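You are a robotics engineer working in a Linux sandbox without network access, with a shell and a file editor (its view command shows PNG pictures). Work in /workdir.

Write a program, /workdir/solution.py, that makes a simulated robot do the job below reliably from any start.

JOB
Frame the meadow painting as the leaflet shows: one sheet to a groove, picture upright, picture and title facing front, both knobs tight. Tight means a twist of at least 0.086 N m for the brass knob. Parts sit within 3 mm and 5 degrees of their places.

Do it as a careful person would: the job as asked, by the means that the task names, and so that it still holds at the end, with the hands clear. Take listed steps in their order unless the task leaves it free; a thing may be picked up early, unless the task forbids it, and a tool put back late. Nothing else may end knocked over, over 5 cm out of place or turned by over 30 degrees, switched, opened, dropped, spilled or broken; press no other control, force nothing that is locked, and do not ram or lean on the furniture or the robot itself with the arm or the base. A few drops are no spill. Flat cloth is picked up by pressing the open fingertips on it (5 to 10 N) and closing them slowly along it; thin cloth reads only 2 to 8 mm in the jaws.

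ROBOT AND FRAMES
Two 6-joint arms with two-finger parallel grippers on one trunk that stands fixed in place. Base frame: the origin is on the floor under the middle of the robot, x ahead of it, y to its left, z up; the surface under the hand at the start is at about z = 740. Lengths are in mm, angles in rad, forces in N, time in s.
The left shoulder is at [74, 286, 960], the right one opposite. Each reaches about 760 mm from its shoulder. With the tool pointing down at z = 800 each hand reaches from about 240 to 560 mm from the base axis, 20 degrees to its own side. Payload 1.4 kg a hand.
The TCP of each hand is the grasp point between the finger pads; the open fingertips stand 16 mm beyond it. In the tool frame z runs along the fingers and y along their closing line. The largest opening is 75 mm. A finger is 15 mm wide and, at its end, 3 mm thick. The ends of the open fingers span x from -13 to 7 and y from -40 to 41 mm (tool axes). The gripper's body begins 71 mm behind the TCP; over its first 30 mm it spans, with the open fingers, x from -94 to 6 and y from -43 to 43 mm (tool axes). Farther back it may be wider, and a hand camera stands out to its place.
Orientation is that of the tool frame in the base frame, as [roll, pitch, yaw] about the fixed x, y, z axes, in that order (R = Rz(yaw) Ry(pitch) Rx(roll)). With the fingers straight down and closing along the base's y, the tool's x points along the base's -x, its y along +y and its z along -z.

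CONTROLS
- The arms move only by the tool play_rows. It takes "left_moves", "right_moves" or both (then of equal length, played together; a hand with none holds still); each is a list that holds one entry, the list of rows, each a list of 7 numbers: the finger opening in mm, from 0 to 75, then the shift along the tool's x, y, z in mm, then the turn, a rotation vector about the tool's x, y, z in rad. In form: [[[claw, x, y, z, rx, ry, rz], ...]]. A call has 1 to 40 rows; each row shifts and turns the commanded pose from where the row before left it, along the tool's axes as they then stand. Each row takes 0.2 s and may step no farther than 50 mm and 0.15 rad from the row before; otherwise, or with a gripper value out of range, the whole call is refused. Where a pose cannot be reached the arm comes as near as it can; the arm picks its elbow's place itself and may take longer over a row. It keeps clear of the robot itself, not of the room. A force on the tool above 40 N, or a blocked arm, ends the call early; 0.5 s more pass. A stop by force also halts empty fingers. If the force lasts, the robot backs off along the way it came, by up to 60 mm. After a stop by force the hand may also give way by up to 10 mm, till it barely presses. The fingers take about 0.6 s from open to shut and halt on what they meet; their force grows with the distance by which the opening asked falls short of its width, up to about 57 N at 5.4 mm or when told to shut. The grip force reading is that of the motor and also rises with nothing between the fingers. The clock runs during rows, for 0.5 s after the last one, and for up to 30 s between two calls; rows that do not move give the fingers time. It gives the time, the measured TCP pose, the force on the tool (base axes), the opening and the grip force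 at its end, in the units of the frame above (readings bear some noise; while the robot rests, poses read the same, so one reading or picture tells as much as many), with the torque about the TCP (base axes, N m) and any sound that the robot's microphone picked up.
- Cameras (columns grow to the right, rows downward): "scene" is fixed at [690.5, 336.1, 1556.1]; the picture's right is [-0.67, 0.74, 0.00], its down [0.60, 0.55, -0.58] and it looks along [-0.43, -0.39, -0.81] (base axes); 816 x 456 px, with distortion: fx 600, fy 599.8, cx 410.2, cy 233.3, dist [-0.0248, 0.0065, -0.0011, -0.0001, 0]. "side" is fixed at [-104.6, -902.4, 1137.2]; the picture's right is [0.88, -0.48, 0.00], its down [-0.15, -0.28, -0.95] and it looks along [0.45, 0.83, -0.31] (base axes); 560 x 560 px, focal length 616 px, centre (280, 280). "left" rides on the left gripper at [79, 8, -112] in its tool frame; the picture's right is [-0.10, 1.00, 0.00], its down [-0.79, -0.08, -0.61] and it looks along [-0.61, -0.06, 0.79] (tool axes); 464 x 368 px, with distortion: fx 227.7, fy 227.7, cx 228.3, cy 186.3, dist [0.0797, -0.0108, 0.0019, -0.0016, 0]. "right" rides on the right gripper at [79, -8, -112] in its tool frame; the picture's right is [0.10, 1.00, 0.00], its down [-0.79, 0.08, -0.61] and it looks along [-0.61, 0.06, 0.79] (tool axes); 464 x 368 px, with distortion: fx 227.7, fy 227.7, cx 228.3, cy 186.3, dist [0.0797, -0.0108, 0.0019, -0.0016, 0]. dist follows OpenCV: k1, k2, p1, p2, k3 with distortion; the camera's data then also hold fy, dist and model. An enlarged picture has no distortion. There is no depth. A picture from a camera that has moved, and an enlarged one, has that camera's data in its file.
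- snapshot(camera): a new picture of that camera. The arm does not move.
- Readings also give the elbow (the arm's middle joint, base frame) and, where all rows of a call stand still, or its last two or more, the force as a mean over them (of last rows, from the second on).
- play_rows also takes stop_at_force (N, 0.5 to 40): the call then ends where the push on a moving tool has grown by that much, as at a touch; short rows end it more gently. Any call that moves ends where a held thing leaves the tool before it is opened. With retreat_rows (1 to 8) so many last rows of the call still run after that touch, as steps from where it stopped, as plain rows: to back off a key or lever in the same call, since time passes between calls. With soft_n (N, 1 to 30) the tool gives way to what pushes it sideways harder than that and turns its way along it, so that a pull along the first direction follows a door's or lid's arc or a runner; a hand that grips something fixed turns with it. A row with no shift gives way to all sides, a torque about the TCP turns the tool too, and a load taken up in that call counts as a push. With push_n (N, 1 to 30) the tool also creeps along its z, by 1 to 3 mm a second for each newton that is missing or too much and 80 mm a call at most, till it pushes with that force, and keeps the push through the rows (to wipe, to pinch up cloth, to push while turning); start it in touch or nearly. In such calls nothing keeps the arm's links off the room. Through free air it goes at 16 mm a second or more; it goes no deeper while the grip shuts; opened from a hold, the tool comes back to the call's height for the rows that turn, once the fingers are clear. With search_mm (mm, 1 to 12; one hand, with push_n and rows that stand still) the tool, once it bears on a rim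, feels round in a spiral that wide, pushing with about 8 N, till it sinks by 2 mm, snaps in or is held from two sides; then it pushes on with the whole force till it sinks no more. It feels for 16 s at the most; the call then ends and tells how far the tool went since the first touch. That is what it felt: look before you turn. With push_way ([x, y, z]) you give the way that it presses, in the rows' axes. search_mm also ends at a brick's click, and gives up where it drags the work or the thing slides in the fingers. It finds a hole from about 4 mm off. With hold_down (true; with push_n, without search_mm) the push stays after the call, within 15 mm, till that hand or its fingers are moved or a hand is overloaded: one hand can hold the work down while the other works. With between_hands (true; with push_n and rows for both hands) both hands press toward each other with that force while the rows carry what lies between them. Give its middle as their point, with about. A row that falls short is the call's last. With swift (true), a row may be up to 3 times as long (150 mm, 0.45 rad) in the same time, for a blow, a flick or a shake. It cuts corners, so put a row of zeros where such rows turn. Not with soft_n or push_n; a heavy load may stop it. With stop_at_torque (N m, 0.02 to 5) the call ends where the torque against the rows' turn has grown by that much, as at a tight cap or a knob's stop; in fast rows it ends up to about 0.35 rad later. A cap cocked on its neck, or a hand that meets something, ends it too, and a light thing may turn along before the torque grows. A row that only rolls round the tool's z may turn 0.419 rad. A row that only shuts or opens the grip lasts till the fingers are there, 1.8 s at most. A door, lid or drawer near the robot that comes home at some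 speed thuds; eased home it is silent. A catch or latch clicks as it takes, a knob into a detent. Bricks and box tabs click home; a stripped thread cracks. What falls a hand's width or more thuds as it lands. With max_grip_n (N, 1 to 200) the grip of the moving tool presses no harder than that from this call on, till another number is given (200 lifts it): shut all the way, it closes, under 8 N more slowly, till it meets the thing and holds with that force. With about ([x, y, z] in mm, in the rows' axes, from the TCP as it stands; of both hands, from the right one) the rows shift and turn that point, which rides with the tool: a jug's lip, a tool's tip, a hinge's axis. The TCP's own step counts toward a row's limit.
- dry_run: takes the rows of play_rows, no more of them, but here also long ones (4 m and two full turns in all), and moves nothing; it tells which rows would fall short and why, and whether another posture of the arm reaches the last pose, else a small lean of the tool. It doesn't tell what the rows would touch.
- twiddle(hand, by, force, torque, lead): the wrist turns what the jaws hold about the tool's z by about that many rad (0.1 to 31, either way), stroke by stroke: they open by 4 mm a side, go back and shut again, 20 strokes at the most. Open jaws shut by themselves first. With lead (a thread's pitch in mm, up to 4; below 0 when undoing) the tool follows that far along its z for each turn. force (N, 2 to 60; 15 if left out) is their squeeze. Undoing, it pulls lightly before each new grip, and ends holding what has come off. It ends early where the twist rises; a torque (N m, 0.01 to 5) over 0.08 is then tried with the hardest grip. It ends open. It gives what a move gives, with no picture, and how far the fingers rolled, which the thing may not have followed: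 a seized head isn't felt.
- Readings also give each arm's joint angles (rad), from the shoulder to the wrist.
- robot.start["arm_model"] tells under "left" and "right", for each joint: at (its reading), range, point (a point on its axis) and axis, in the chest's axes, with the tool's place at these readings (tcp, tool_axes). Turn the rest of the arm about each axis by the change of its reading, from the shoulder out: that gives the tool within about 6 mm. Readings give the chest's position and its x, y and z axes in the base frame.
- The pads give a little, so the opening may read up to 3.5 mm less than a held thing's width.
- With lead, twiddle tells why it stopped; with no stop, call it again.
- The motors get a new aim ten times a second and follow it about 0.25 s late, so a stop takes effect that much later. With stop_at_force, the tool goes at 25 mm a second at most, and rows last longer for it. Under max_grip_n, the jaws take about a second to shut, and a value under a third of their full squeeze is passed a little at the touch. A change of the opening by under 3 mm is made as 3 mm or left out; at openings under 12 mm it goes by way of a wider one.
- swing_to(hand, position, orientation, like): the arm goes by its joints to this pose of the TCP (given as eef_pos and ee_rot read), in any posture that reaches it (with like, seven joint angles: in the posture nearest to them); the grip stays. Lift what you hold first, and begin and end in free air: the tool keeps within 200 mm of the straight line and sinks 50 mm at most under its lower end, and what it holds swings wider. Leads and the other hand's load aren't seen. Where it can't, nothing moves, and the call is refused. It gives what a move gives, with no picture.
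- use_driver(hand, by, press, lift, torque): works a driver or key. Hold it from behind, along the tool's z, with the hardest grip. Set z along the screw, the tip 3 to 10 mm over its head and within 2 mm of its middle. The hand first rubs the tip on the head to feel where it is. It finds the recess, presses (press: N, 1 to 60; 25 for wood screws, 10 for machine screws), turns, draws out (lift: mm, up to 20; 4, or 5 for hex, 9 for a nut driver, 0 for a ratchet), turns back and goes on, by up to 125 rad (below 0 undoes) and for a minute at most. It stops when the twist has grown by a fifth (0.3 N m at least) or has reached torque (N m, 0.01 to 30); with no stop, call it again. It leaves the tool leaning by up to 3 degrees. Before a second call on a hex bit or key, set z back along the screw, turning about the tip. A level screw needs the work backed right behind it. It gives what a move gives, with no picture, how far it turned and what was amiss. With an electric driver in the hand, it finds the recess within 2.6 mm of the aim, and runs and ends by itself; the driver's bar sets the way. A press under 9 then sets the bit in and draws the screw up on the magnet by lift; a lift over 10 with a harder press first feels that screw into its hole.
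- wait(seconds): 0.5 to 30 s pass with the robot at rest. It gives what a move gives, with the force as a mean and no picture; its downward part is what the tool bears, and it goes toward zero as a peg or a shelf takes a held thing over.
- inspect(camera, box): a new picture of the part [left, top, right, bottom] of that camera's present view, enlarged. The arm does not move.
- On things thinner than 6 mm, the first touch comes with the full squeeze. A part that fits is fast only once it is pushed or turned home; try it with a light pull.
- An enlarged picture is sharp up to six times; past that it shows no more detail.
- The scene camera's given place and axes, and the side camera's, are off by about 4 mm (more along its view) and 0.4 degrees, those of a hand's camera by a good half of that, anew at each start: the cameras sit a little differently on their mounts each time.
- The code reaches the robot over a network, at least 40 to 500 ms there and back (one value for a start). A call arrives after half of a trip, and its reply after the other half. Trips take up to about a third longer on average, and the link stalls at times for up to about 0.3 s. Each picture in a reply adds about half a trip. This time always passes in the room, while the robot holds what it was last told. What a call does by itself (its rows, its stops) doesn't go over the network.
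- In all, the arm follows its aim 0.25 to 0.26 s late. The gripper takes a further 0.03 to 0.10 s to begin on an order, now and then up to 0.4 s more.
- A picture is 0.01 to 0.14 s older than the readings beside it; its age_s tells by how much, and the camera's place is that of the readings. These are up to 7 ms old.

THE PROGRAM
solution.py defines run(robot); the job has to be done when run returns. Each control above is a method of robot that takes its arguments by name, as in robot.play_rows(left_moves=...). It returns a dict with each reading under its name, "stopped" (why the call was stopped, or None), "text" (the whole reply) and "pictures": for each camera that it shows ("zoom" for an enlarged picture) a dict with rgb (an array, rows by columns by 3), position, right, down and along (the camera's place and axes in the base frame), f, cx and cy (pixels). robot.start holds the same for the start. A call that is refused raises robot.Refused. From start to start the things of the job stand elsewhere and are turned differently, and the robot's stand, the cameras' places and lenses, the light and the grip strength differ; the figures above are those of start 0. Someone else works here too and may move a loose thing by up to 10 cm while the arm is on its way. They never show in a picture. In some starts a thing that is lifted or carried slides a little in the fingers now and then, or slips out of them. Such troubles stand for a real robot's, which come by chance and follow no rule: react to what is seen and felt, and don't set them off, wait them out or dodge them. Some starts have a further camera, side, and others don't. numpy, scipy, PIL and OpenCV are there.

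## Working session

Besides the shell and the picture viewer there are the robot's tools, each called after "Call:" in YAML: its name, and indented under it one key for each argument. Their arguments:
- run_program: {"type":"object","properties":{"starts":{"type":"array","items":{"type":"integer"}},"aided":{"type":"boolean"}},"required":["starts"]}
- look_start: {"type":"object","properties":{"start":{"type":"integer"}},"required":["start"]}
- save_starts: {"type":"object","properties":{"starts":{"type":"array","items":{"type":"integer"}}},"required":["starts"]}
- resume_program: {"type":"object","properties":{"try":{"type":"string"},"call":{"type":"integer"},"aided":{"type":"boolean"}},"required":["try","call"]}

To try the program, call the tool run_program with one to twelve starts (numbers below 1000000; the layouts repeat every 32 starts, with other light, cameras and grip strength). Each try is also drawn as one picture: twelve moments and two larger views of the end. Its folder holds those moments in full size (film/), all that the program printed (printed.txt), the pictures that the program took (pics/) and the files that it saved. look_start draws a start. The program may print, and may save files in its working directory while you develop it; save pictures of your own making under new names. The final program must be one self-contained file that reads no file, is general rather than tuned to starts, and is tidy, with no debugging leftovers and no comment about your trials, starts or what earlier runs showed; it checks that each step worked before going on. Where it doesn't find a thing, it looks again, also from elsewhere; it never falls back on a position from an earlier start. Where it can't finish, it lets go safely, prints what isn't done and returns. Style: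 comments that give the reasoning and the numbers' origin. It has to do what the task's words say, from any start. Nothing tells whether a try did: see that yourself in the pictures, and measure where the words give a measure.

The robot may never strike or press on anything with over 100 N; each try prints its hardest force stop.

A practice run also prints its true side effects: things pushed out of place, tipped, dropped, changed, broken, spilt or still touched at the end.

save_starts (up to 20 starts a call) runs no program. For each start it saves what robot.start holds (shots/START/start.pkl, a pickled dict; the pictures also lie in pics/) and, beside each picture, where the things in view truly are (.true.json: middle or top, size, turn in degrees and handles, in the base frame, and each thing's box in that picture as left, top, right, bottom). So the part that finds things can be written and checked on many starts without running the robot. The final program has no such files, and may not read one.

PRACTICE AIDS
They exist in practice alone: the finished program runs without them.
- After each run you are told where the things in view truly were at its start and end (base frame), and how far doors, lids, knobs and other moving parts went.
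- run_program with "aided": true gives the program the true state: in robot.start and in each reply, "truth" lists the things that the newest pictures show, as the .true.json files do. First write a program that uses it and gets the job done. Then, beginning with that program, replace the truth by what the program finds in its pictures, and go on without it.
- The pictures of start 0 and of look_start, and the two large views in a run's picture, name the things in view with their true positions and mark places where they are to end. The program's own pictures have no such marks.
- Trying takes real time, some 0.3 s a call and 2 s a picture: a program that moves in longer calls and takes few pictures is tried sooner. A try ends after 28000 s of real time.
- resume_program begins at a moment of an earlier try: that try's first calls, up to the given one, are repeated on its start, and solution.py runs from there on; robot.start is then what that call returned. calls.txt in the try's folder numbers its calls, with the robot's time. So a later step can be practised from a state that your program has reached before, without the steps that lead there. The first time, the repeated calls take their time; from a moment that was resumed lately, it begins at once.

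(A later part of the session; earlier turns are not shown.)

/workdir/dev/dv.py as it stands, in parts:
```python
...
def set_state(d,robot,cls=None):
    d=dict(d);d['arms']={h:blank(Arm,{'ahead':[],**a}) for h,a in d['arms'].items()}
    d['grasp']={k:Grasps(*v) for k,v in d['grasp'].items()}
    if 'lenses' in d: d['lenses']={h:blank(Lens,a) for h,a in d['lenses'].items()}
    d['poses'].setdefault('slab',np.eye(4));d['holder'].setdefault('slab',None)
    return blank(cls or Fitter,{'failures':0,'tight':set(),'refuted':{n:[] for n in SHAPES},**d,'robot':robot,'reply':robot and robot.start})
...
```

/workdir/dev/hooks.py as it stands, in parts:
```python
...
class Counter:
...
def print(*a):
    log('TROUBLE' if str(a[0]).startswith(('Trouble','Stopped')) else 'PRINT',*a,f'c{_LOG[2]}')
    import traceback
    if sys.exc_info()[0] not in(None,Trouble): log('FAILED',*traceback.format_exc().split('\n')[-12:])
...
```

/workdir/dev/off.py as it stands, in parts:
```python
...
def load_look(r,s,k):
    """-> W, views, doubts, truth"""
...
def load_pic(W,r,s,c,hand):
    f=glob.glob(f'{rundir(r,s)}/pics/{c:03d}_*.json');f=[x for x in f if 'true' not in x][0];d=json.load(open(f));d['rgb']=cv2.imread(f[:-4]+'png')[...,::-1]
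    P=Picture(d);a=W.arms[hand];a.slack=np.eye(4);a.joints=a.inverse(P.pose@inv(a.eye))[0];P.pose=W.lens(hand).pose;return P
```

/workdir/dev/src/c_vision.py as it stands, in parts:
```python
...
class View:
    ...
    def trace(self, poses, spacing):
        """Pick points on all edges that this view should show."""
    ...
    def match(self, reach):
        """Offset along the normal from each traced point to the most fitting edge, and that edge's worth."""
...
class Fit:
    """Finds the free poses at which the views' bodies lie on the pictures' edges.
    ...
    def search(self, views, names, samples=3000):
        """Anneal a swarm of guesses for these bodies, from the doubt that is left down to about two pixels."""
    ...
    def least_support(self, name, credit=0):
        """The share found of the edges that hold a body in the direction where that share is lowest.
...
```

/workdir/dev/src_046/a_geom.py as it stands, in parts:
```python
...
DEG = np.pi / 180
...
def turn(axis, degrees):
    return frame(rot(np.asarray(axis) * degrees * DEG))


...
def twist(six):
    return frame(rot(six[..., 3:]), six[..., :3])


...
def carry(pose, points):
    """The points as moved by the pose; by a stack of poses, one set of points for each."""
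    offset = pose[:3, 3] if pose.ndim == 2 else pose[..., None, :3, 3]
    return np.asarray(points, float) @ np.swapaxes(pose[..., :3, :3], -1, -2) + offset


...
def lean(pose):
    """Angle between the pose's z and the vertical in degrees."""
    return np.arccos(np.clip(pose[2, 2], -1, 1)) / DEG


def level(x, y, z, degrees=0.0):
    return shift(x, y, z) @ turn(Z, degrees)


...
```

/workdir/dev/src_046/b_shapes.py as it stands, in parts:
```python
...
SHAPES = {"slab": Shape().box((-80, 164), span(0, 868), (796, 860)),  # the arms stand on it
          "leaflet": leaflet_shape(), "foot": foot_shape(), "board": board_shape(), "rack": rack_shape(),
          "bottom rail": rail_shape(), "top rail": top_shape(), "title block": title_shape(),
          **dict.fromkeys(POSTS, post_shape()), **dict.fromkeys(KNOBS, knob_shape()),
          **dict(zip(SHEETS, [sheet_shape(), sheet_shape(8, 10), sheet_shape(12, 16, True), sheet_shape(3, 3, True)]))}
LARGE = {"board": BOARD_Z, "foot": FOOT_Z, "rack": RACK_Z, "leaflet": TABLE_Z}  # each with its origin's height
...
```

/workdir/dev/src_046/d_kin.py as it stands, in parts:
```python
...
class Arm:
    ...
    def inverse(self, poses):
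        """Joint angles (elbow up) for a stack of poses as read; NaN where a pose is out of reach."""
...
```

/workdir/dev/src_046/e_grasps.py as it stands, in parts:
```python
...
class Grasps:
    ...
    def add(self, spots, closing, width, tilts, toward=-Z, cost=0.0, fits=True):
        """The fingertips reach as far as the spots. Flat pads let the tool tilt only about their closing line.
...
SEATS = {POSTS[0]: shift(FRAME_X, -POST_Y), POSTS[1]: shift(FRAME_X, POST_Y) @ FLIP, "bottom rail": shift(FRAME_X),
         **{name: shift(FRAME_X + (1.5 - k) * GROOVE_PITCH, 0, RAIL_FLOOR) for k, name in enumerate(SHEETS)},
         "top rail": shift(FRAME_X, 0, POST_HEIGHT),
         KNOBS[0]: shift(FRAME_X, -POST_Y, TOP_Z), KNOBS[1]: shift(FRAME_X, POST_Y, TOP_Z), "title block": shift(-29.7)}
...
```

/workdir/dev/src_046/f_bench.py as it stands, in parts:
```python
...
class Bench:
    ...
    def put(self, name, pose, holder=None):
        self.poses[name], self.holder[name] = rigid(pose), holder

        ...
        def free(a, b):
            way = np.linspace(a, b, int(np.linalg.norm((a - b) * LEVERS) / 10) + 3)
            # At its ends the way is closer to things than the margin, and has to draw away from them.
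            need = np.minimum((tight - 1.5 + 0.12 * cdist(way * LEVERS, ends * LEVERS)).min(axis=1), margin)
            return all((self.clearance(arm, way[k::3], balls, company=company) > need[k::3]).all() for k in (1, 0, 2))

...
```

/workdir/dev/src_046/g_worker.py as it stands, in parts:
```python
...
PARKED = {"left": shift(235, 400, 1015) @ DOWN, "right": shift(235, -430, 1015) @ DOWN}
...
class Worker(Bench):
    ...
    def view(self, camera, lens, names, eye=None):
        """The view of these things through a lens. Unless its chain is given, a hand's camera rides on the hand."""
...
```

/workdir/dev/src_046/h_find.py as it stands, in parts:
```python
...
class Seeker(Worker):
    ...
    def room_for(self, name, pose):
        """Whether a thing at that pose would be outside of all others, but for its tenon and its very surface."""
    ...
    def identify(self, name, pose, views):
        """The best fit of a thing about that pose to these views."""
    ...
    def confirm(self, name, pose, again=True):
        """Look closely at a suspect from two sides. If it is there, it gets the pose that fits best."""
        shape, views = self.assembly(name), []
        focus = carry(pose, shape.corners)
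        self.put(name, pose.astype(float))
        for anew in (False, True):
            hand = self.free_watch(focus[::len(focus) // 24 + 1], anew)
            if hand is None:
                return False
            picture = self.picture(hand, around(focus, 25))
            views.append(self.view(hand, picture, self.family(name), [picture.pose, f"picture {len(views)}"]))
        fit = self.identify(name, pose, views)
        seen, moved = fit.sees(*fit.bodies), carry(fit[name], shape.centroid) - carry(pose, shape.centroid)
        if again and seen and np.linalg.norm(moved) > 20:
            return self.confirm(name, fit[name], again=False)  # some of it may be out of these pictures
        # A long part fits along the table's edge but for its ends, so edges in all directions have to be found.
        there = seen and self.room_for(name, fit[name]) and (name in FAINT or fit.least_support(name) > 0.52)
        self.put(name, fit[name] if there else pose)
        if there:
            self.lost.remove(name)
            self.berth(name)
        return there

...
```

View /workdir/m0.png

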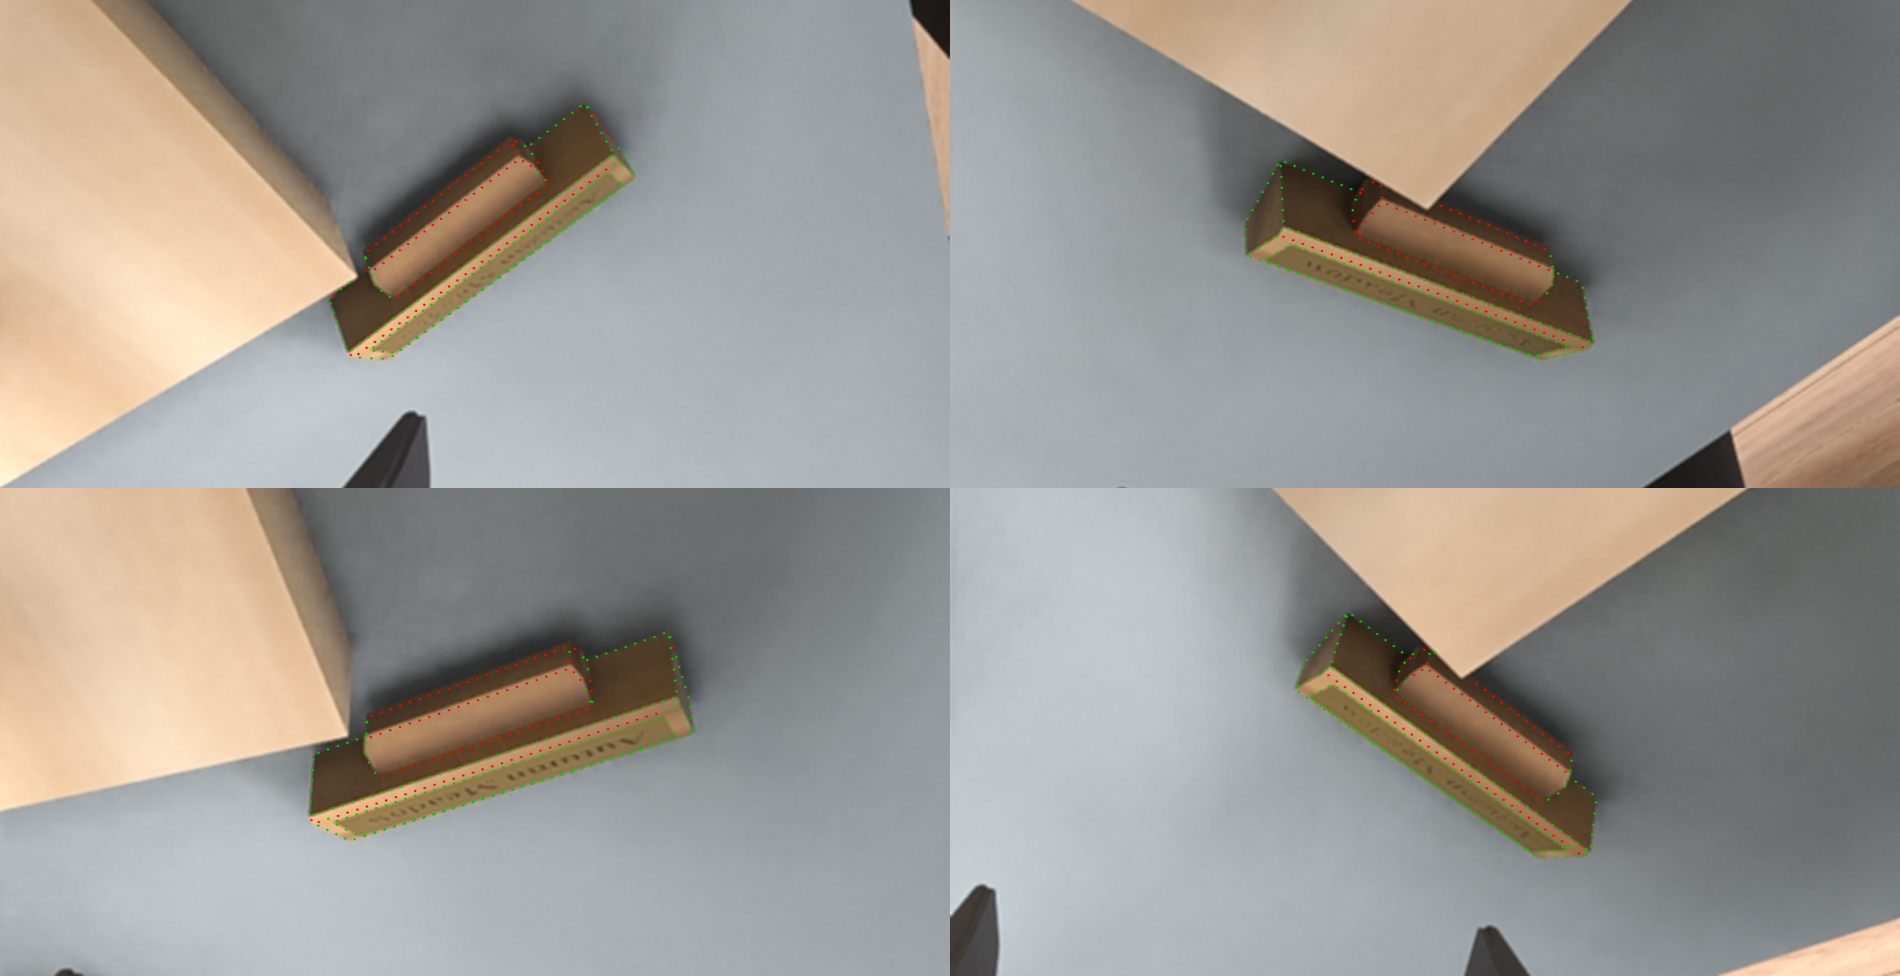

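```bash
cd /workdir; cat dev/t_id.py; cat dev/t_bel.py; cat dev/hooks.py; ls dev; ls runs | tail -50 | tr '\n' ' '; df -h /workdir | tail -1
```

```text
# t_id.py part nparts [filter] : rerun identify on the saved confirm looks
exec(open('dev/off.py').read())
import re
cases=[]
for f in sorted(glob.glob('/workdir/runs/0[4-9]*_start*/trace.txt')):
    L=open(f).read().split('\n');r,s=re.search(r'/(\d+)_start(\d+)',f).groups()
    for a,b in zip(L,L[1:]):
        m=re.match(r'  confirm (.*) (True|False) \[([^\]]*)\] -> \[([^\]]*)\] h(\S+) lean(\d+) truth \(\[([^\]]*)\], (\S+), (\d+)',a);n=re.match(r'  L(\d+) \S+ \w+:(\d+)/([\d.]+)',b)
        if m and n and (m[1] in LARGE)==bool(os.environ.get("LARGE")) and float(n[3])>.45 and re.search(sys.argv[3] if len(sys.argv)>3 else '',f'{r}:{s}:{n[1]} {m[1]} {m[2]}'): cases.append((r,s,int(n[1]),m,n))
for r,s,k,m,n in cases[int(sys.argv[1])::int(sys.argv[2])]:
    W,views,doubts,now=load_look(r,s,k);name=m[1];v=np.array(m[3].split(),float);pose=twist(np.r_[v[:3],v[3:]*DEG]);old=W.pose(name)
    W.lost.add(name);t=time.time()
    if os.environ.get('EXPL'):
        for vw in views: W.explain(vw.picture)
    fit=W.identify(name,pose,views);P=fit[name];c=carry(P,(SHAPES[name].corners.min(0)+SHAPES[name].corners.max(0))/2)
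    far=np.linalg.norm(c-np.array(m[7].split(','),float));d=min(apart(old,P@F)[1] for F in([np.eye(4),FLIP] if name.endswith('rail') else [np.eye(4)]))
    print(f'{r}:{s}:{k}',sh(name),m[2][0],n[3],'->',f'{fit.count[name]}/{fit.support(name):.2f} least{fit.least_support(name):.2f} room{int(W.room_for(name,P))} far{far:.0f} lean{lean(P):.0f}/{m[9]} dturn{d:.0f} {time.time()-t:.0f}s',flush=True)
# replay saved match fits through match+believe
exec(open('dev/off.py').read())
import re
for r,s in [a.split(':') for a in sys.argv[1:]]:
    L=open(f'{rundir(r,s)}/trace.txt').read().split('\n')
    for p,a,b in zip(L,L[1:],L[2:]):
        n=re.match(r'  L(\d+) ',a)
        if n and not p.startswith('  confirm'):
            W,views,doubts,now=load_look(r,s,int(n[1]));fit=W.match(views,doubts)
            try: W.believe(fit);ok='ok'
            except Trouble as e: ok=str(e)
            f=fit.bodies[0];l=fit.least_support(f,4)
            if ok!='ok' or l<.5: print(r,s,n[1],f,f'{fit.support(f):.2f} least {l:.2f}',ok,'| was',b[:50],flush=True)
print('done')
# dev logging by wrapping methods
import builtins
_LOG=[None,0,0]
def log(*a):
    if _LOG[0] is None: _LOG[0]=open('trace.txt','w')
    builtins.print(*[f'{x:.2f}' if isinstance(x,float) else vec(x) if isinstance(x,np.ndarray) else x for x in a],file=_LOG[0],flush=True)
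def save_fit(fit,tag):
    _LOG[1]+=1;cv2.imwrite(f'L{_LOG[1]:03d}.jpg',fit_image(fit,tag)[...,::-1],[1,85])
    log(f'  L{_LOG[1]:03d}',tag,show(fit))
def hook(cls,name,before=None,after=None):
    if not hasattr(cls,name): return
    old=getattr(cls,name)
    def new(self,*a,**k):
        if before: before(self,*a,**k)
        r=old(self,*a,**k)
        if after: after(self,r,*a,**k)
        return r
    setattr(cls,name,new)
def brief(x): return x.hand if isinstance(x,Arm) else x if isinstance(x,(str,int,float)) else ('tool'+vec(six(x.tools[0]).round().astype(int)) if isinstance(x,Grasps) and len(x.tools)==1 else '')
_TR={};_NOW={}
TNAME={'foot':'frame foot','board':'frame parts board','rack':'sheet rack','leaflet':'frame leaflet',**dict.fromkeys(POSTS,'frame upright'),**dict.fromkeys(KNOBS,'brass knob')}
TMID={'foot':(0,0,-11),'bottom rail':(0,0,5),'top rail':(0,0,10),'title block':(0,0,4),**dict.fromkeys(POSTS,(0,3,84.5)),**dict.fromkeys(KNOBS,(0,0,10.8)),**dict.fromkeys(SHEETS,(0,0,74))}
def _truth(ts):
    for t in ts:
        old=_TR.setdefault(t['name'],[]);c=np.array(t['centre'])
        if old and min(np.linalg.norm(c-o) for o in old)>3 and t['name'] in('frame foot','sheet rack','frame parts board','frame leaflet'): log('  MOVED',t['name'],c,t['yaw'],t['tilt'],f'c{_LOG[2]}')
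        if not old or min(np.linalg.norm(c-o) for o in old)>3: old.append(c)
    for n in {t['name'] for t in ts}:
        new=[t for t in ts if t['name']==n]
        _NOW[n]=new+[t for t in _NOW.get(n,[]) if n in('frame upright','brass knob') and len(new)<2 and np.linalg.norm(np.subtract(t['centre'],new[0]['centre']))>30][:1]
def truth_of(W,name):
    c=carry(W.pose(name),TMID.get(name,(SHAPES[name].corners.min(0)+SHAPES[name].corners.max(0))/2));ts=_NOW.get(TNAME.get(name,name))
    return c,ts and min(ts,key=lambda t:np.linalg.norm(c-t['centre']))
def truth_err(W,name,base='foot'):
    (c,t),(c0,t0)=truth_of(W,name),truth_of(W,base)
    if not(t and t0): return ''
    return f"err{vec(((c-t['centre'])-(c0-t0['centre']))@W.pose('foot')[:3,:3])} tilt{lean(W.pose(name)):.0f}/{t['tilt']}"
class Counter:
    def __init__(s,r): s._r=r;s.start=r.start;s.Refused=r.Refused
    def __getattr__(s,n):
        f=getattr(s._r,n)
        def g(*a,**k):
            _LOG[2]+=1;r=f(*a,**k)
            if r.get('stopped'): log('  STOP',r['stopped'])
            for key in r:
                if 'sound' in key or 'hear' in key: log('  SOUND',r[key])
            if any(w in r.get('text','') for w in('thud','click','crack')): log('  SOUND',r['text'][-120:].replace('\n',' '))
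            _truth(r.get('truth') or [])
            return r
        return g
_view=Worker.view
def _view2(s,camera,lens,names,eye=None):
    v=_view(s,camera,lens,names,eye);v.how=(camera,list(names),eye,{h:(a.joints,a.slack) for h,a in s.arms.items()});return v
Worker.view=_view2
def _match(s,fit,views,doubts):
    save_fit(fit,'+'.join(v.how[0][:2] for v in views))
    pics=[dict(how=v.how,png=cv2.imencode('.png',v.picture.rgb)[1],f=v.picture.f,middle=v.picture.middle,pose=v.picture.pose) for v in views]
    pickle.dump(({**get_state(s),'first':{}},doubts,pics,_NOW),open(f'L{_LOG[1]:03d}.pkl','wb'))
hook(Worker,'match',after=_match)
hook(Worker,'settle',after=lambda s,r,arm,pose,tol,point=(0,0,0),run_up=(),rounds=0:log('  settle',tol,carry(pose,point)-carry(arm.pose(),point),'trim',arm.trim,f'c{_LOG[2]}'))
hook(Worker,'sight',after=lambda s,r,arm,*a:log('  sight',arm.hand,*[f"{x[2]}{vec(six(inv(arm.pose()@arm.camera())@s.pose(x[2])@x[3]))}" for x in r]))
def _flaws(s,r,*a):
    for a in s.arms.values(): log('flaws',a.hand,a.flaws[0]/DEG,a.flaws[3,:3],a.flaws[3,3:]/DEG,a.flaws[4,:3])
    log('bases',*[six(s.pose(n))[[0,1,5]] for n in('foot','board','rack')])
hook(Worker,'survey',after=_flaws)
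for _n in ('take','hand_over','set_down','fit_part','insert','thread','let_go','park','screw','draw_foot','locate','withdraw','retreat','fetch_early','press','wiggle','finish'):
    hook(Fitter,_n,before=(lambda n:lambda s,*a,**k:log(n,*[brief(x) for x in (*a,*k.values())],f'c{_LOG[2]}'))(_n))
hook(Bench,'path',after=lambda s,r,arm,goal:r is None and log('  nopath',arm.hand,s.clearance(arm,np.array([arm.joints,goal]),s.tool_balls(arm),company=s.company(s.other(arm)))))
def _at(s,name):
    T=inv(s.site(name)@SEATS[name])@s.pose(name)
    return six(T@(FLIP if name.endswith('rail') and abs(heading(T))>90 else np.eye(4)))
hook(Fitter,'measure',after=lambda s,r,arm,name:log('    at',sh(name),_at(s,name),truth_err(s,name),f'c{_LOG[2]}'))
hook(Fitter,'check',after=lambda s,r,name:log('    sits',sh(name),_at(s,name),truth_err(s,name),f'c{_LOG[2]}'))
hook(Fitter,'lag',after=lambda s,r,arm,*a:log('  lag',float(r),arm.pose()[:3,3]-arm.pose(arm.goal)[:3,3],s.reply[arm.hand+'_contact_force']))
hook(Fitter,'close_on',after=lambda s,r,arm,name,g:log('  width',s.reply[arm.hand+'_gripper_width'],'of',g.widths[0],s.reply[arm.hand+'_grip_force'],six(s.poses[name]@g.tools[0])))
def load_state(robot,blob):
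    import base64,zlib
    ds=[pickle.loads(zlib.decompress(base64.b64decode(b))) for b in blob]
    d,n=min(ds,key=lambda e:sum(np.abs(np.array(robot.start[h+'_joint angles'])[JOINTS]-e[0]['arms'][h]['joints']).sum() for h in HANDS));_LOG[2]=n
    W=set_state(d,robot)
    if 'lenses' not in d:
        W.lenses={}
        for c in('scene','side','left','right'):
            try: W.lenses[c]=Lens(robot.snapshot(camera=c)['pictures'][c])
            except robot.Refused: pass
        W.fixed=[c for c in W.lenses if c not in HANDS];W.overview()
    return W
def save_state(W,tag):
    pickle.dump((get_state(W),_LOG[2]),open(f'state_{_LOG[2]}.pkl','wb'));log('STATE',tag,'call',_LOG[2],f'cpu{time.process_time():.0f}')
hook(Fitter,'knob_gap',after=lambda s,r,arm,name:log('    gap',float(r),truth_err(s,name,'top rail')))
hook(Fitter,'above',after=lambda s,r,*a:log('  above',float(r)))
def _tq(s,r,arm,*a,**k):
    if arm.claw==0 and not s.things(arm.hand) and abs(arm.opening-17)<4: log('    tq',s.reply[arm.hand+'_grip_force'],s.reply[arm.hand+'_ft_torque'][2])
hook(Worker,'glide',after=_tq)
hook(Fitter,'bring',before=lambda s,name:save_state(s,name))
def _err(s,name):
    c,t=truth_of(s,name);P=s.pose(name)
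    return f"{c.round()} h{heading(P):.0f} lean{lean(P):.0f} truth {t and (t['centre'],t['yaw']+90,t['tilt'])}"
hook(Seeker,'confirm',after=lambda s,r,name,pose,again=1:log('  confirm',name,r,six(pose.astype(float)).round(),'->',_err(s,name),s.holder[name],f'c{_LOG[2]}'))
hook(Seeker,'suspects',after=lambda s,r,name,middle,*ov:r and log('  suspects',middle[:2].round(),*[f"{l:.2f}@{p[0,3]:.0f},{p[1,3]:.0f}" for l,p in r[:3]]))
hook(Worker,'survey',before=lambda s:[log('scan',n,_err(s,n)) for n in LARGE])
hook(Seeker,'overview',after=lambda s,r:log('  slab',six(s.poses['slab']),'foot-truth',truth_of(s,'foot')[1] and truth_of(s,'foot')[0]-truth_of(s,'foot')[1]['centre']))
_CF=[]
hook(Seeker,'identify',after=lambda s,r,name,*a:_CF.append(r))
def _cf(s,r,name,pose,again=1):
    if _CF: f=_CF.pop();_match(s,f,f.views,{name:spread(3,5)});log('    least',float(f.least_support(name)),'at',carry(f[name],SHAPES[name].centroid).round(),s.room_for(name,f[name]))
hook(Seeker,'confirm',after=_cf)
def print(*a):
    log('TROUBLE' if str(a[0]).startswith(('Trouble','Stopped')) else 'PRINT',*a,f'c{_LOG[2]}')
    import traceback
    if sys.exc_info()[0] not in(None,Trouble): log('FAILED',*traceback.format_exc().split('\n')[-12:])
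Fitter.persist.__kwdefaults__['tries']=5
_run=run
def run(robot):
    import traceback,builtins
    R=Counter(robot);_truth(robot.start.get('truth') or [])
    try:
        if 'STATE' in globals() and robot.start['time_s']>1: dev_resume(load_state(R,STATE))
        else: dev_main(R)
    except Exception as e: log('FAILED',*traceback.format_exc().split('\n')[-9:]);builtins.print('crash',repr(e)[:150])
    log('END',f'c{_LOG[2]}',f'cpu{time.process_time():.0f}')
def dev_main(R): _run(R)
def dev_resume(W):
    for name in SEATS:
        if W.holder[name]!='foot' or name in KNOBS and W.poses[name][2,3]>TOP_Z+1: W.persist(W.bring,name)
    for a in W.arms.values(): W.finish(a)
    print(W.undone())
hook(Seeker,'locate_held',after=lambda s,r,name:log('  REFOUND',name,carry(inv(s.poses[name]),(-2,0,9)),_err(s,name)))
bias.py
blind.py
creep.py
drop.py
drop1.py
drop2.py
dsum.py
dv.py
env
err.pkl
expl.py
final_048.py
fit_dims_old.py
fits.pkl
fits2.pkl
hooks.py
lib0.py
logic.py
mk.sh
ml.py
mont.py
mp.py
noside.py
off.py
pert.py
probe1.py
probe2.py
reg.py
run1.py
run2.py
run3.py
run36.py
runp1.py
runp2.py
slides.py
smoke.py
src
src_028
src_032
src_040
src_043
src_045pre
src_046
sub.py
sum.sh
t1.py
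t10.py
t11.py
t12.py
t13.py
t14.py
t15.py
t16.py
t17.py
t18.py
t19.py
t2.py
t20.py
t21.py
t22.py
t23.py
t24.py
t25.py
t26.py
t27.py
t3.py
t4.py
t5.py
t6.py
t7.py
t8.py
t9.py
t_bel.py
t_cf.py
t_chan.py
t_diff.py
t_diff2.py
t_dir.py
t_id.py
t_k.py
t_k2.py
t_k3.py
t_kr.py
t_kv.py
t_nw.py
t_order.py
t_push.py
t_sp2.py
t_sp3.py
t_spot.py
t_title.py
t_warm.py
tiles.py
tq.sh
tr.sh
040_start8 040_start9 041_start10 041_start11 041_start12 041_start16 041_start17 041_start19 042_start10 042_start15 042_start16 042_start18 042_start2 042_start7 043_start10 043_start15 043_start16 043_start18 043_start2 043_start7 044_start33 044_start36 044_start39 044_start43 044_start46 044_start47 045_start10 045_start15 045_start34 045_start37 045_start40 045_start45 045_start49 045_start7 046_start10 046_start15 046_start35 046_start37 046_start48 046_start49 047_start10 047_start15 047_start37 047_start49 048_start20 048_start21 048_start22 048_start23 048_start24 048_start25 /dev/vda        252G   17G   65G  21% /
```

```bash
cd /workdir; cat > dev/t_id2.py <<'E'
# t_id2.py part nparts : collect all rival fits of the saved confirm looks -> /tmp/id2_part.pkl
exec(open('dev/off.py').read())
import re
exec(os.environ.get('PRE',''))
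ALL=[];_solve=Fit.solve
def solve(s,last=None):
    _solve(s,last);w=np.concatenate([v.weights for v in s.views])
    ALL.append(dict(found=s.found.copy(),w=w,pose=s[last],least=s.least_support(last),rate=s.rate[:,s.slots[last]]@np.linalg.pinv(s.free[last]),z=s.z@s.z));return s
Fit.solve=solve
cases=[]
for f in sorted(glob.glob('/workdir/runs/0[4-9]*_start*/trace.txt')):
    L=open(f).read().split('\n');r,s=re.search(r'/(\d+)_start(\d+)',f).groups()
    for a,b in zip(L,L[1:]):
        m=re.match(r'  confirm (.*) (True|False) \[([^\]]*)\] -> \[([^\]]*)\] h(\S+) lean(\d+) truth \(\[([^\]]*)\], (\S+), (\d+)',a);n=re.match(r'  L(\d+) \S+ \w+:(\d+)/([\d.]+)',b)
        if m and n and m[1] not in LARGE and float(n[3])>.4: cases.append((r,s,int(n[1]),m.groups()))
cases+=[('048',25,p,None) for p in((1317,1319),(1306,1308),(1348,1350),(1423,1425),(1452,1454),(1550,1552),(1672,1674),(1100,1102),(1104,1106))]
out=[]
for r,s,k,m in cases[int(sys.argv[1])::int(sys.argv[2])]:
    if m:
        W,views,doubts,now=load_look(r,s,k);name=m[0];v=np.array(m[2].split(),float);pose=twist(np.r_[v[:3],v[3:]*DEG]);tr=(np.array(m[6].split(','),float),float(m[7]),float(m[8]))
    else:
        if k[0]<1200 or k[0] in(1452,): continue
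        name='title block';W=set_state(pickle.load(open('/tmp/w25.pkl','rb')),None)
        for n in SEATS:
            if n!=name: W.put(n,SEATS[n],'foot')
        a=W.arms['left'];a.joints=a.inverse(PARKED['left'])[0];pose=level(275,-210,748,-84)@turn(Y,90);W.put(name,pose);views=[]
        for c in k:
            P=load_pic(W,'048',25,c,'right');W.arms['right'].opening=75;views.append(W.view('right',P,[name],[P.pose,f'picture {len(views)}']))
        tr=(np.array([272.6,-211.9,748]),-84,90)
    W.lost.add(name);ALL.clear();fit=W.identify(name,pose,views)
    for d in ALL:
        d['room']=W.room_for(name,d['pose']);d['c']=carry(d['pose'],(SHAPES[name].corners.min(0)+SHAPES[name].corners.max(0))/2);d['lean']=lean(d['pose'])
    out.append((f'{r}:{s}:{k}',name,tr,list(ALL),fit[name]))
pickle.dump(out,open(f'/tmp/id2_{sys.argv[1]}.pkl','wb'));print(len(cases),len(out))
E
. dev/env; (time python dev/t_id2.py 0 2 & python dev/t_id2.py 1 2; wait) 2>&1 | tail
```

```text
Still running in the background as job /tmp/bash_jobs.1000/42526fa734b5 (pid 17974).
```

```bash
cd /workdir; cat /tmp/bash_jobs.1000/42526fa734b5/stdout; cat > /tmp/an.py <<'E'
import pickle,numpy as np,sys
from scipy.linalg import eigh
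C=pickle.load(open('/tmp/id2_0.pkl','rb'))+pickle.load(open('/tmp/id2_1.pkl','rb'))
np.set_printoptions(precision=2,suppress=True,linewidth=200)
def true(name,tr,d):
    if np.linalg.norm(d['c']-tr[0])>13: return -1   # not there
    ok=abs(d['lean']-tr[2])<9 or 'knob' in name
    return int(ok)
import collections
print(collections.Counter(c[1] for c in C))
def st(d):
    o=d['w']==1;f=d['found'];return f[o].sum(),o.sum(),f[~o].sum(),(~o).sum()
# rates for true best fits & false ones
for nm in sorted({c[1] for c in C}):
    T=[];F=[]
    for key,name,tr,fits,_ in C:
        if name!=nm: continue
        ev=lambda d:(d['room'],3*d['found'].sum()-2*len(d['found']))
        t=[d for d in fits if true(name,tr,d)==1];f=[d for d in fits if true(name,tr,d)<1]
        if t: T.append(st(max(t,key=ev)))
        if f: F.append(st(max(f,key=ev)))
    for tag,X in(('true',T),('false',F)):
        X=np.array(X,float)
        if len(X): print(nm,tag,len(X),'outline',np.percentile(X[:,0]/np.maximum(X[:,1],1),[0,10,50,90]),'crease',np.percentile(X[:,2]/np.maximum(X[:,3],1),[0,10,50,90]),'share crease',(X[:,3].sum()/(X[:,1]+X[:,3]).sum()).round(2))
E
python /tmp/an.py
```

```text
456 227

real	10m20.931s
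user	9m45.467s
sys	0m24.454s
456 226
Counter({'title block': 191, 'bottom rail': 88, 'first upright': 57, 'first knob': 45, 'top rail': 44, 'second upright': 23, 'second knob': 3, 'meadow painting': 2})
bottom rail true 55 outline [0.   0.9  0.97 1.  ] crease [0.   0.7  0.93 0.99] share crease 0.56
bottom rail false 87 outline [0.   0.38 0.75 0.86] crease [0.   0.23 0.53 0.9 ] share crease 0.47
first knob true 10 outline [0.52 0.71 0.8  0.9 ] crease [0.39 0.43 0.69 1.  ] share crease 0.27
first knob false 40 outline [0.   0.35 0.45 0.55] crease [0.   0.   0.5  0.92] share crease 0.14
first upright true 9 outline [0.78 0.84 0.93 0.98] crease [0.63 0.84 0.91 0.97] share crease 0.41
first upright false 56 outline [0.38 0.55 0.72 0.88] crease [0.   0.13 0.39 0.91] share crease 0.24
meadow painting true 2 outline [0. 0. 0. 0.] crease [0. 0. 0. 0.] share crease nan
meadow painting false 2 outline [0. 0. 0. 0.] crease [0. 0. 0. 0.] share crease nan
second knob true 3 outline [0.83 0.84 0.87 0.92] crease [0.69 0.71 0.78 0.81] share crease 0.46
second upright true 14 outline [0.5  0.77 0.93 0.99] crease [0.07 0.65 0.96 0.99] share crease 0.43
second upright false 21 outline [0.33 0.52 0.69 0.81] crease [0.1  0.2  0.74 0.94] share crease 0.39
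title block true 63 outline [0.62 0.79 0.9  0.99] crease [0.08 0.56 0.93 1.  ] share crease 0.56
title block false 191 outline [0.22 0.54 0.71 0.84] crease [0.   0.18 0.46 0.83] share crease 0.37
top rail true 24 outline [0.   0.91 0.98 1.  ] crease [0.   0.88 0.97 1.  ] share crease 0.55
top rail false 44 outline [0.   0.65 0.83 0.99] crease [0.   0.13 0.52 0.93] share crease 0.4/tmp/an.py:24: RuntimeWarning: invalid value encountered in scalar divide
  if len(X): print(nm,tag,len(X),'outline',np.percentile(X[:,0]/np.maximum(X[:,1],1),[0,10,50,90]),'crease',np.percentile(X[:,2]/np.maximum(X[:,3],1),[0,10,50,90]),'share crease',(X[:,3].sum()/(X[:,1]+X[:,3]).sum()).round(2))
```

```bash
cd /workdir; cat > /tmp/an2.py <<'E'
exec(open('/tmp/an.py').read().split('import collections')[0])
import collections
def least(d,w,credit=0):
    ways=d['rate'][:,:3];ways=ways/(np.linalg.norm(ways,axis=1,keepdims=True)+1e-6);f=d['found']
    return eigh((ways[f].T*w[f])@ways[f]+credit*np.eye(3),(ways.T*w)@ways+(credit+.1)*np.eye(3))[0][0]
def rule(cw=1,pen=2,share=.7,lw=1,ls=.52,lbonus=0,sw=None):
    def W(d,c): return np.where(d['w']==1,1,c)
    def f(name,fits):
        faint='knob' in name or 'paint' in name
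        def ev(d):
            o=d['w']==1;fd=d['found']
            return fd[o].sum()-2*(~fd[o]).sum()+cw*(fd[~o].sum()-pen*(~fd[~o]).sum())+(lbonus*least(d,W(d,lw)) if lbonus and not faint else 0)
        d=max(fits,key=lambda d:(d['room'],ev(d)));w=W(d,cw if sw is None else sw);sup=(w*d['found']).sum()/max(w.sum(),1)
        return d,bool(d['room'] and d['found'].sum()>=15 and sup>(.55 if faint else share) and (faint or least(d,W(d,lw))>ls)),sup,least(d,W(d,lw))
    return f
def run(f,show=False):
    cnt=collections.Counter();out={}
    for key,name,tr,fits,_ in C:
        d,ok,sup,l=f(name,fits);t=true(name,tr,d);present=any(true(name,tr,x)==1 and x['found'].sum()>30 for x in fits)
        c='good' if ok and t==1 else 'WRONG' if ok else 'missed' if present else 'absent';cnt[c]+=1;out[key]=(c,name,round(sup,2),round(l,2),round(d['lean']),tr[2],round(np.linalg.norm(d['c']-tr[0])),d)
    return cnt,out
if __name__=='__main__':
  base=run(rule())
  print('old',base[0]);[print('   ',k,v[:-1]) for k,v in base[1].items() if v[0] in('WRONG','missed')]
  for kw in(dict(cw=.4),dict(cw=.4,lw=.4),dict(cw=.6,pen=1,sw=.4,share=.72),dict(cw=.6,pen=1,sw=.4,lw=.4,share=.72),dict(cw=1,pen=1,sw=.4,lw=.4),dict(cw=1,pen=.7,sw=.4,lw=.4),dict(lbonus=300,sw=.4),dict(lbonus=300,share=.62),dict(lbonus=500,sw=.4,cw=1,pen=1)):
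    c,o=run(rule(**kw));print(kw,c)
    for k,v in o.items():
        b=base[1][k]
        if v[0]!=b[0] or v[0]=='good' and np.abs(v[-1]['pose'][:3,:3]-b[-1]['pose'][:3,:3]).max()>.3 and 'knob' not in v[1] and 'rail' not in v[1]: print('   ',k,b[0],'->',v[:-1])
E
python /tmp/an2.py
```

```text
old Counter({'absent': 261, 'good': 152, 'WRONG': 27, 'missed': 13})
    040:0:6 ('WRONG', 'bottom rail', np.float64(0.97), np.float64(0.93), 0, 0.0, 19)
    040:0:108 ('WRONG', 'title block', np.float64(0.88), np.float64(0.85), 0, 0.0, 14)
    041:19:5 ('WRONG', 'bottom rail', np.float64(0.95), np.float64(0.83), 90, 90.0, 15)
    041:19:89 ('WRONG', 'title block', np.float64(0.95), np.float64(0.9), 1, 0.0, 13)
    043:2:13 ('WRONG', 'title block', np.float64(0.92), np.float64(0.9), 0, 0.0, 14)
    044:39:18 ('missed', 'title block', np.float64(0.66), np.float64(0.21), 23, 120.0, 11)
    044:43:34 ('missed', 'second upright', np.float64(0.98), np.float64(0.95), 80, 80.0, 9)
    044:46:5 ('WRONG', 'bottom rail', np.float64(0.98), np.float64(0.88), 0, 0.0, 13)
    044:46:20 ('WRONG', 'top rail', np.float64(0.92), np.float64(0.78), 0, 0.0, 13)
    044:46:28 ('WRONG', 'top rail', np.float64(0.97), np.float64(0.9), 1, 0.0, 13)
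    044:46:32 ('missed', 'second upright', np.float64(0.39), np.float64(-0.0), 91, 90.0, 84)
    044:46:35 ('missed', 'second upright', np.float64(0.47), np.float64(0.18), 93, 90.0, 52)
    044:47:26 ('missed', 'title block', np.float64(0.69), np.float64(0.67), 90, 90.0, 3)
    044:47:35 ('WRONG', 'first upright', np.float64(0.75), np.float64(0.61), 90, 90.0, 20)
    045:40:88 ('WRONG', 'first knob', np.float64(0.56), np.float64(0.02), 90, 0.0, 302)
    045:40:99 ('WRONG', 'first knob', np.float64(0.55), np.float64(0.44), 113, 0.0, 700)
    047:49:9 ('missed', 'title block', np.float64(0.84), np.float64(0.33), 3, 0.0, 6)
    048:25:(1306, 1308) ('missed', 'title block', np.float64(0.68), np.float64(0.21), 0, 90, 3)
    048:25:(1423, 1425) ('missed', 'title block', np.float64(0.81), np.float64(0.25), 3, 90, 5)
    048:25:(1550, 1552) ('missed', 'title block', np.float64(0.8), np.float64(0.24), 3, 90, 6)
    040:0:11 ('WRONG', 'title block', np.float64(0.95), np.float64(0.88), 1, 0.0, 15)
    043:15:28 ('WRONG', 'first upright', np.float64(0.91), np.float64(0.66), 87, 87.0, 20)
    043:2:12 ('WRONG', 'bottom rail', np.float64(0.91), np.float64(0.67), 0, 0.0, 14)
    043:2:27 ('WRONG', 'bottom rail', np.float64(0.98), np.float64(0.94), 0, 0.0, 14)
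    043:2:98 ('WRONG', 'title block', np.float64(0.96), np.float64(0.94), 6, 7.0, 14)
    044:33:14 ('missed', 'title block', np.float64(0.79), np.float64(0.24), 2, 90.0, 6)
    044:33:26 ('missed', 'first upright', np.float64(0.61), np.float64(0.17), 96, 90.0, 25)
    044:36:5 ('WRONG', 'bottom rail', np.float64(0.99), np.float64(0.91), 90, 90.0, 13)
    044:39:13 ('WRONG', 'first upright', np.float64(0.9), np.float64(0.61), 90, 90.0, 15)
    044:46:6 ('WRONG', 'title block', np.float64(0.93), np.float64(0.91), 2, 0.0, 13)
    044:46:9 ('WRONG', 'first upright', np.float64(0.92), np.float64(0.84), 90, 90.0, 15)
    044:46:12 ('WRONG', 'first knob', np.float64(0.83), np.float64(0.75), 112, 113.0, 13)
    044:46:22 ('WRONG', 'bottom rail', np.float64(0.88), np.float64(0.78), 93, 90.0, 13)
    044:46:33 ('WRONG', 'second upright', np.float64(0.91), np.float64(0.71), 107, 107.0, 14)
    045:10:35 ('missed', 'bottom rail', np.float64(0.75), np.float64(0.5), 23, 16.0, 5)
    045:40:92 ('WRONG', 'first knob', np.float64(0.71), np.float64(0.05), 90, 0.0, 406)
    045:40:95 ('WRONG', 'first knob', np.float64(0.58), np.float64(0.43), 112, 0.0, 166)
    047:37:11 ('WRONG', 'title block', np.float64(0.73), np.float64(0.6), 168, 0.0, 443)
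    048:25:(1317, 1319) ('WRONG', 'title block', np.float64(0.7), np.float64(0.54), 1, 90, 11)
    048:25:(1348, 1350) ('missed', 'title block', np.float64(0.79), np.float64(0.33), 3, 90, 8)
{'cw': 0.4} Counter({'absent': 262, 'good': 156, 'WRONG': 25, 'missed': 10})
    044:39:18 missed -> ('good', 'title block', np.float64(0.75), np.float64(0.58), 119, 120.0, 9)
    045:40:88 WRONG -> ('absent', 'first knob', np.float64(0.53), np.float64(0.02), 90, 0.0, 302)
    047:49:9 missed -> ('good', 'title block', np.float64(0.87), np.float64(0.76), 2, 0.0, 1)
    043:15:28 WRONG -> ('absent', 'first upright', np.float64(0.87), np.float64(0.38), 86, 87.0, 18)
    044:33:14 missed -> ('good', 'title block', np.float64(0.78), np.float64(0.7), 90, 90.0, 6)
    044:39:13 WRONG -> ('good', 'first upright', np.float64(0.94), np.float64(0.68), 91, 90.0, 8)
    045:40:77 absent -> ('WRONG', 'first knob', np.float64(0.59), np.float64(0.3), 90, 0.0, 156)
{'cw': 0.4, 'lw': 0.4} Counter({'absent': 260, 'good': 156, 'WRONG': 27, 'missed': 10})
    044:39:18 missed -> ('good', 'title block', np.float64(0.75), np.float64(0.69), 119, 120.0, 9)
    045:40:88 WRONG -> ('absent', 'first knob', np.float64(0.53), np.float64(0.02), 90, 0.0, 302)
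    047:49:9 missed -> ('good', 'title block', np.float64(0.87), np.float64(0.85), 2, 0.0, 1)
    043:15:28 WRONG -> ('absent', 'first upright', np.float64(0.87), np.float64(0.42), 86, 87.0, 18)
    044:33:14 missed -> ('good', 'title block', np.float64(0.78), np.float64(0.7), 90, 90.0, 6)
    044:39:13 WRONG -> ('good', 'first upright', np.float64(0.94), np.float64(0.68), 91, 90.0, 8)
    044:43:33 absent -> ('WRONG', 'second upright', np.float64(0.7), np.float64(0.55), 89, 80.0, 95)
    045:15:86 absent -> ('WRONG', 'top rail', np.float64(0.88), np.float64(0.63), 89, 10.0, 180)
    045:40:77 absent -> ('WRONG', 'first knob', np.float64(0.59), np.float64(0.34), 90, 0.0, 156)
{'cw': 0.6, 'pen': 1, 'sw': 0.4, 'share': 0.72} Counter({'absent': 262, 'good': 157, 'WRONG': 24, 'missed': 10})
    044:39:18 missed -> ('good', 'title block', np.float64(0.75), np.float64(0.58), 119, 120.0, 9)
    044:47:35 WRONG -> ('absent', 'first upright', np.float64(0.71), np.float64(0.61), 90, 90.0, 20)
    045:40:88 WRONG -> ('absent', 'first knob', np.float64(0.53), np.float64(0.02), 90, 0.0, 302)
    047:49:9 missed -> ('good', 'title block', np.float64(0.87), np.float64(0.76), 2, 0.0, 1)
    044:33:14 missed -> ('good', 'title block', np.float64(0.78), np.float64(0.7), 90, 90.0, 6)
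    044:39:13 WRONG -> ('good', 'first upright', np.float64(0.94), np.float64(0.68), 91, 90.0, 8)
    045:40:77 absent -> ('WRONG', 'first knob', np.float64(0.59), np.float64(0.3), 90, 0.0, 156)
    048:25:(1317, 1319) WRONG -> ('missed', 'title block', np.float64(0.71), np.float64(0.6), 90, 90, 8)
    048:25:(1348, 1350) missed -> ('good', 'title block', np.float64(0.73), np.float64(0.61), 90, 90, 8)
{'cw': 0.6, 'pen': 1, 'sw': 0.4, 'lw': 0.4, 'share': 0.72} Counter({'absent': 261, 'good': 157, 'WRONG': 25, 'missed': 10})
    044:39:18 missed -> ('good', 'title block', np.float64(0.75), np.float64(0.69), 119, 120.0, 9)
    044:47:35 WRONG -> ('absent', 'first upright', np.float64(0.71), np.float64(0.54), 90, 90.0, 20)
    045:40:88 WRONG -> ('absent', 'first knob', np.float64(0.53), np.float64(0.02), 90, 0.0, 302)
    047:49:9 missed -> ('good', 'title block', np.float64(0.87), np.float64(0.85), 2, 0.0, 1)
    044:33:14 missed -> ('good', 'title block', np.float64(0.78), np.float64(0.7), 90, 90.0, 6)
    044:39:13 WRONG -> ('good', 'first upright', np.float64(0.94), np.float64(0.68), 91, 90.0, 8)
    045:15:86 absent -> ('WRONG', 'top rail', np.float64(0.88), np.float64(0.63), 89, 10.0, 180)
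    045:40:77 absent -> ('WRONG', 'first knob', np.float64(0.59), np.float64(0.34), 90, 0.0, 156)
    048:25:(1317, 1319) WRONG -> ('missed', 'title block', np.float64(0.71), np.float64(0.68), 90, 90, 8)
    048:25:(1348, 1350) missed -> ('good', 'title block', np.float64(0.73), np.float64(0.68), 90, 90, 8)
{'cw': 1, 'pen': 1, 'sw': 0.4, 'lw': 0.4} Counter({'absent': 259, 'good': 157, 'WRONG': 28, 'missed': 9})
    044:39:18 missed -> ('good', 'title block', np.float64(0.75), np.float64(0.69), 119, 120.0, 9)
    045:40:88 WRONG -> ('absent', 'first knob', np.float64(0.53), np.float64(0.02), 90, 0.0, 302)
    048:25:(1306, 1308) missed -> ('good', 'title block', np.float64(0.7), np.float64(0.58), 88, 90, 8)
    044:33:14 missed -> ('good', 'title block', np.float64(0.78), np.float64(0.7), 90, 90.0, 6)
    044:43:33 absent -> ('WRONG', 'second upright', np.float64(0.7), np.float64(0.55), 89, 80.0, 95)
    045:15:86 absent -> ('WRONG', 'top rail', np.float64(0.88), np.float64(0.63), 89, 10.0, 180)
    045:40:77 absent -> ('WRONG', 'first knob', np.float64(0.59), np.float64(0.34), 90, 0.0, 156)
    048:25:(1317, 1319) WRONG -> ('good', 'title block', np.float64(0.71), np.float64(0.68), 90, 90, 8)
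    048:25:(1348, 1350) missed -> ('good', 'title block', np.float64(0.73), np.float64(0.68), 90, 90, 8)
{'cw': 1, 'pen': 0.7, 'sw': 0.4, 'lw': 0.4} Counter({'absent': 260, 'good': 160, 'WRONG': 27, 'missed': 6})
    044:39:18 missed -> ('good', 'title block', np.float64(0.75), np.float64(0.69), 119, 120.0, 9)
    045:40:88 WRONG -> ('absent', 'first knob', np.float64(0.53), np.float64(0.02), 90, 0.0, 302)
    047:49:9 missed -> ('good', 'title block', np.float64(0.87), np.float64(0.85), 2, 0.0, 1)
    048:25:(1306, 1308) missed -> ('good', 'title block', np.float64(0.7), np.float64(0.58), 88, 90, 8)
    048:25:(1423, 1425) missed -> ('good', 'title block', np.float64(0.73), np.float64(0.67), 90, 90, 8)
    048:25:(1550, 1552) missed -> ('good', 'title block', np.float64(0.72), np.float64(0.67), 90, 90, 8)
    043:15:28 WRONG -> ('absent', 'first upright', np.float64(0.87), np.float64(0.42), 94, 87.0, 30)
    044:33:14 missed -> ('good', 'title block', np.float64(0.78), np.float64(0.7), 90, 90.0, 6)
    044:43:33 absent -> ('WRONG', 'second upright', np.float64(0.7), np.float64(0.55), 89, 80.0, 95)
    045:15:86 absent -> ('WRONG', 'top rail', np.float64(0.88), np.float64(0.63), 89, 10.0, 180)
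    045:40:77 absent -> ('WRONG', 'first knob', np.float64(0.59), np.float64(0.34), 90, 0.0, 156)
    048:25:(1317, 1319) WRONG -> ('good', 'title block', np.float64(0.71), np.float64(0.68), 90, 90, 8)
    048:25:(1348, 1350) missed -> ('good', 'title block', np.float64(0.73), np.float64(0.68), 90, 90, 8)
{'lbonus': 300, 'sw': 0.4} Counter({'absent': 261, 'good': 158, 'WRONG': 25, 'missed': 9})
    044:39:18 missed -> ('good', 'title block', np.float64(0.73), np.float64(0.59), 122, 120.0, 9)
    044:46:5 WRONG -> ('good', 'bottom rail', np.float64(0.98), np.float64(0.88), 0, 0.0, 13)
    045:40:88 WRONG -> ('absent', 'first knob', np.float64(0.53), np.float64(0.02), 90, 0.0, 302)
    045:40:99 WRONG -> ('absent', 'first knob', np.float64(0.54), np.float64(0.44), 113, 0.0, 700)
    047:49:9 missed -> ('good', 'title block', np.float64(0.87), np.float64(0.76), 2, 0.0, 1)
    044:33:14 missed -> ('good', 'title block', np.float64(0.78), np.float64(0.7), 90, 90.0, 6)
    044:39:13 WRONG -> ('good', 'first upright', np.float64(0.94), np.float64(0.68), 91, 90.0, 8)
    044:46:15 absent -> ('WRONG', 'title block', np.float64(0.82), np.float64(0.71), 129, 120.0, 12)
    045:10:35 missed -> ('good', 'bottom rail', np.float64(0.7), np.float64(0.66), 16, 16.0, 6)
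    045:15:77 absent -> ('WRONG', 'top rail', np.float64(0.8), np.float64(0.56), 86, 10.0, 222)
{'lbonus': 300, 'share': 0.62} Counter({'absent': 259, 'good': 159, 'WRONG': 27, 'missed': 8})
    044:39:18 missed -> ('good', 'title block', np.float64(0.66), np.float64(0.59), 122, 120.0, 9)
    044:46:5 WRONG -> ('good', 'bottom rail', np.float64(0.98), np.float64(0.88), 0, 0.0, 13)
    044:47:26 missed -> ('good', 'title block', np.float64(0.69), np.float64(0.67), 90, 90.0, 3)
    047:49:9 missed -> ('good', 'title block', np.float64(0.79), np.float64(0.76), 2, 0.0, 1)
    044:33:14 missed -> ('good', 'title block', np.float64(0.72), np.float64(0.7), 90, 90.0, 6)
    044:39:13 WRONG -> ('good', 'first upright', np.float64(0.93), np.float64(0.68), 91, 90.0, 8)
    044:46:15 absent -> ('WRONG', 'title block', np.float64(0.84), np.float64(0.71), 129, 120.0, 12)
    045:10:35 missed -> ('good', 'bottom rail', np.float64(0.71), np.float64(0.66), 16, 16.0, 6)
    045:15:77 absent -> ('WRONG', 'top rail', np.float64(0.76), np.float64(0.56), 86, 10.0, 222)
{'lbonus': 500, 'sw': 0.4, 'cw': 1, 'pen': 1} Counter({'absent': 259, 'good': 162, 'WRONG': 26, 'missed': 6})
    044:39:18 missed -> ('good', 'title block', np.float64(0.73), np.float64(0.59), 122, 120.0, 9)
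    044:46:5 WRONG -> ('good', 'bottom rail', np.float64(0.98), np.float64(0.88), 0, 0.0, 13)
    045:40:88 WRONG -> ('absent', 'first knob', np.float64(0.53), np.float64(0.02), 90, 0.0, 302)
    047:49:9 missed -> ('good', 'title block', np.float64(0.87), np.float64(0.76), 2, 0.0, 1)
    048:25:(1423, 1425) missed -> ('good', 'title block', np.float64(0.73), np.float64(0.61), 90, 90, 8)
    048:25:(1550, 1552) missed -> ('good', 'title block', np.float64(0.72), np.float64(0.6), 90, 90, 8)
    044:33:14 missed -> ('good', 'title block', np.float64(0.78), np.float64(0.7), 90, 90.0, 6)
    044:39:13 WRONG -> ('good', 'first upright', np.float64(0.94), np.float64(0.68), 91, 90.0, 8)
    044:46:15 absent -> ('WRONG', 'title block', np.float64(0.82), np.float64(0.71), 129, 120.0, 12)
    045:10:35 missed -> ('good', 'bottom rail', np.float64(0.7), np.float64(0.66), 16, 16.0, 6)
    045:15:77 absent -> ('WRONG', 'top rail', np.float64(0.8), np.float64(0.56), 86, 10.0, 222)
    045:40:77 absent -> ('WRONG', 'first knob', np.float64(0.59), np.float64(0.3), 90, 0.0, 156)
    048:25:(1317, 1319) WRONG -> ('good', 'title block', np.float64(0.71), np.float64(0.6), 90, 90, 8)
    048:25:(1348, 1350) missed -> ('good', 'title block', np.float64(0.73), np.float64(0.61), 90, 90, 8)
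```

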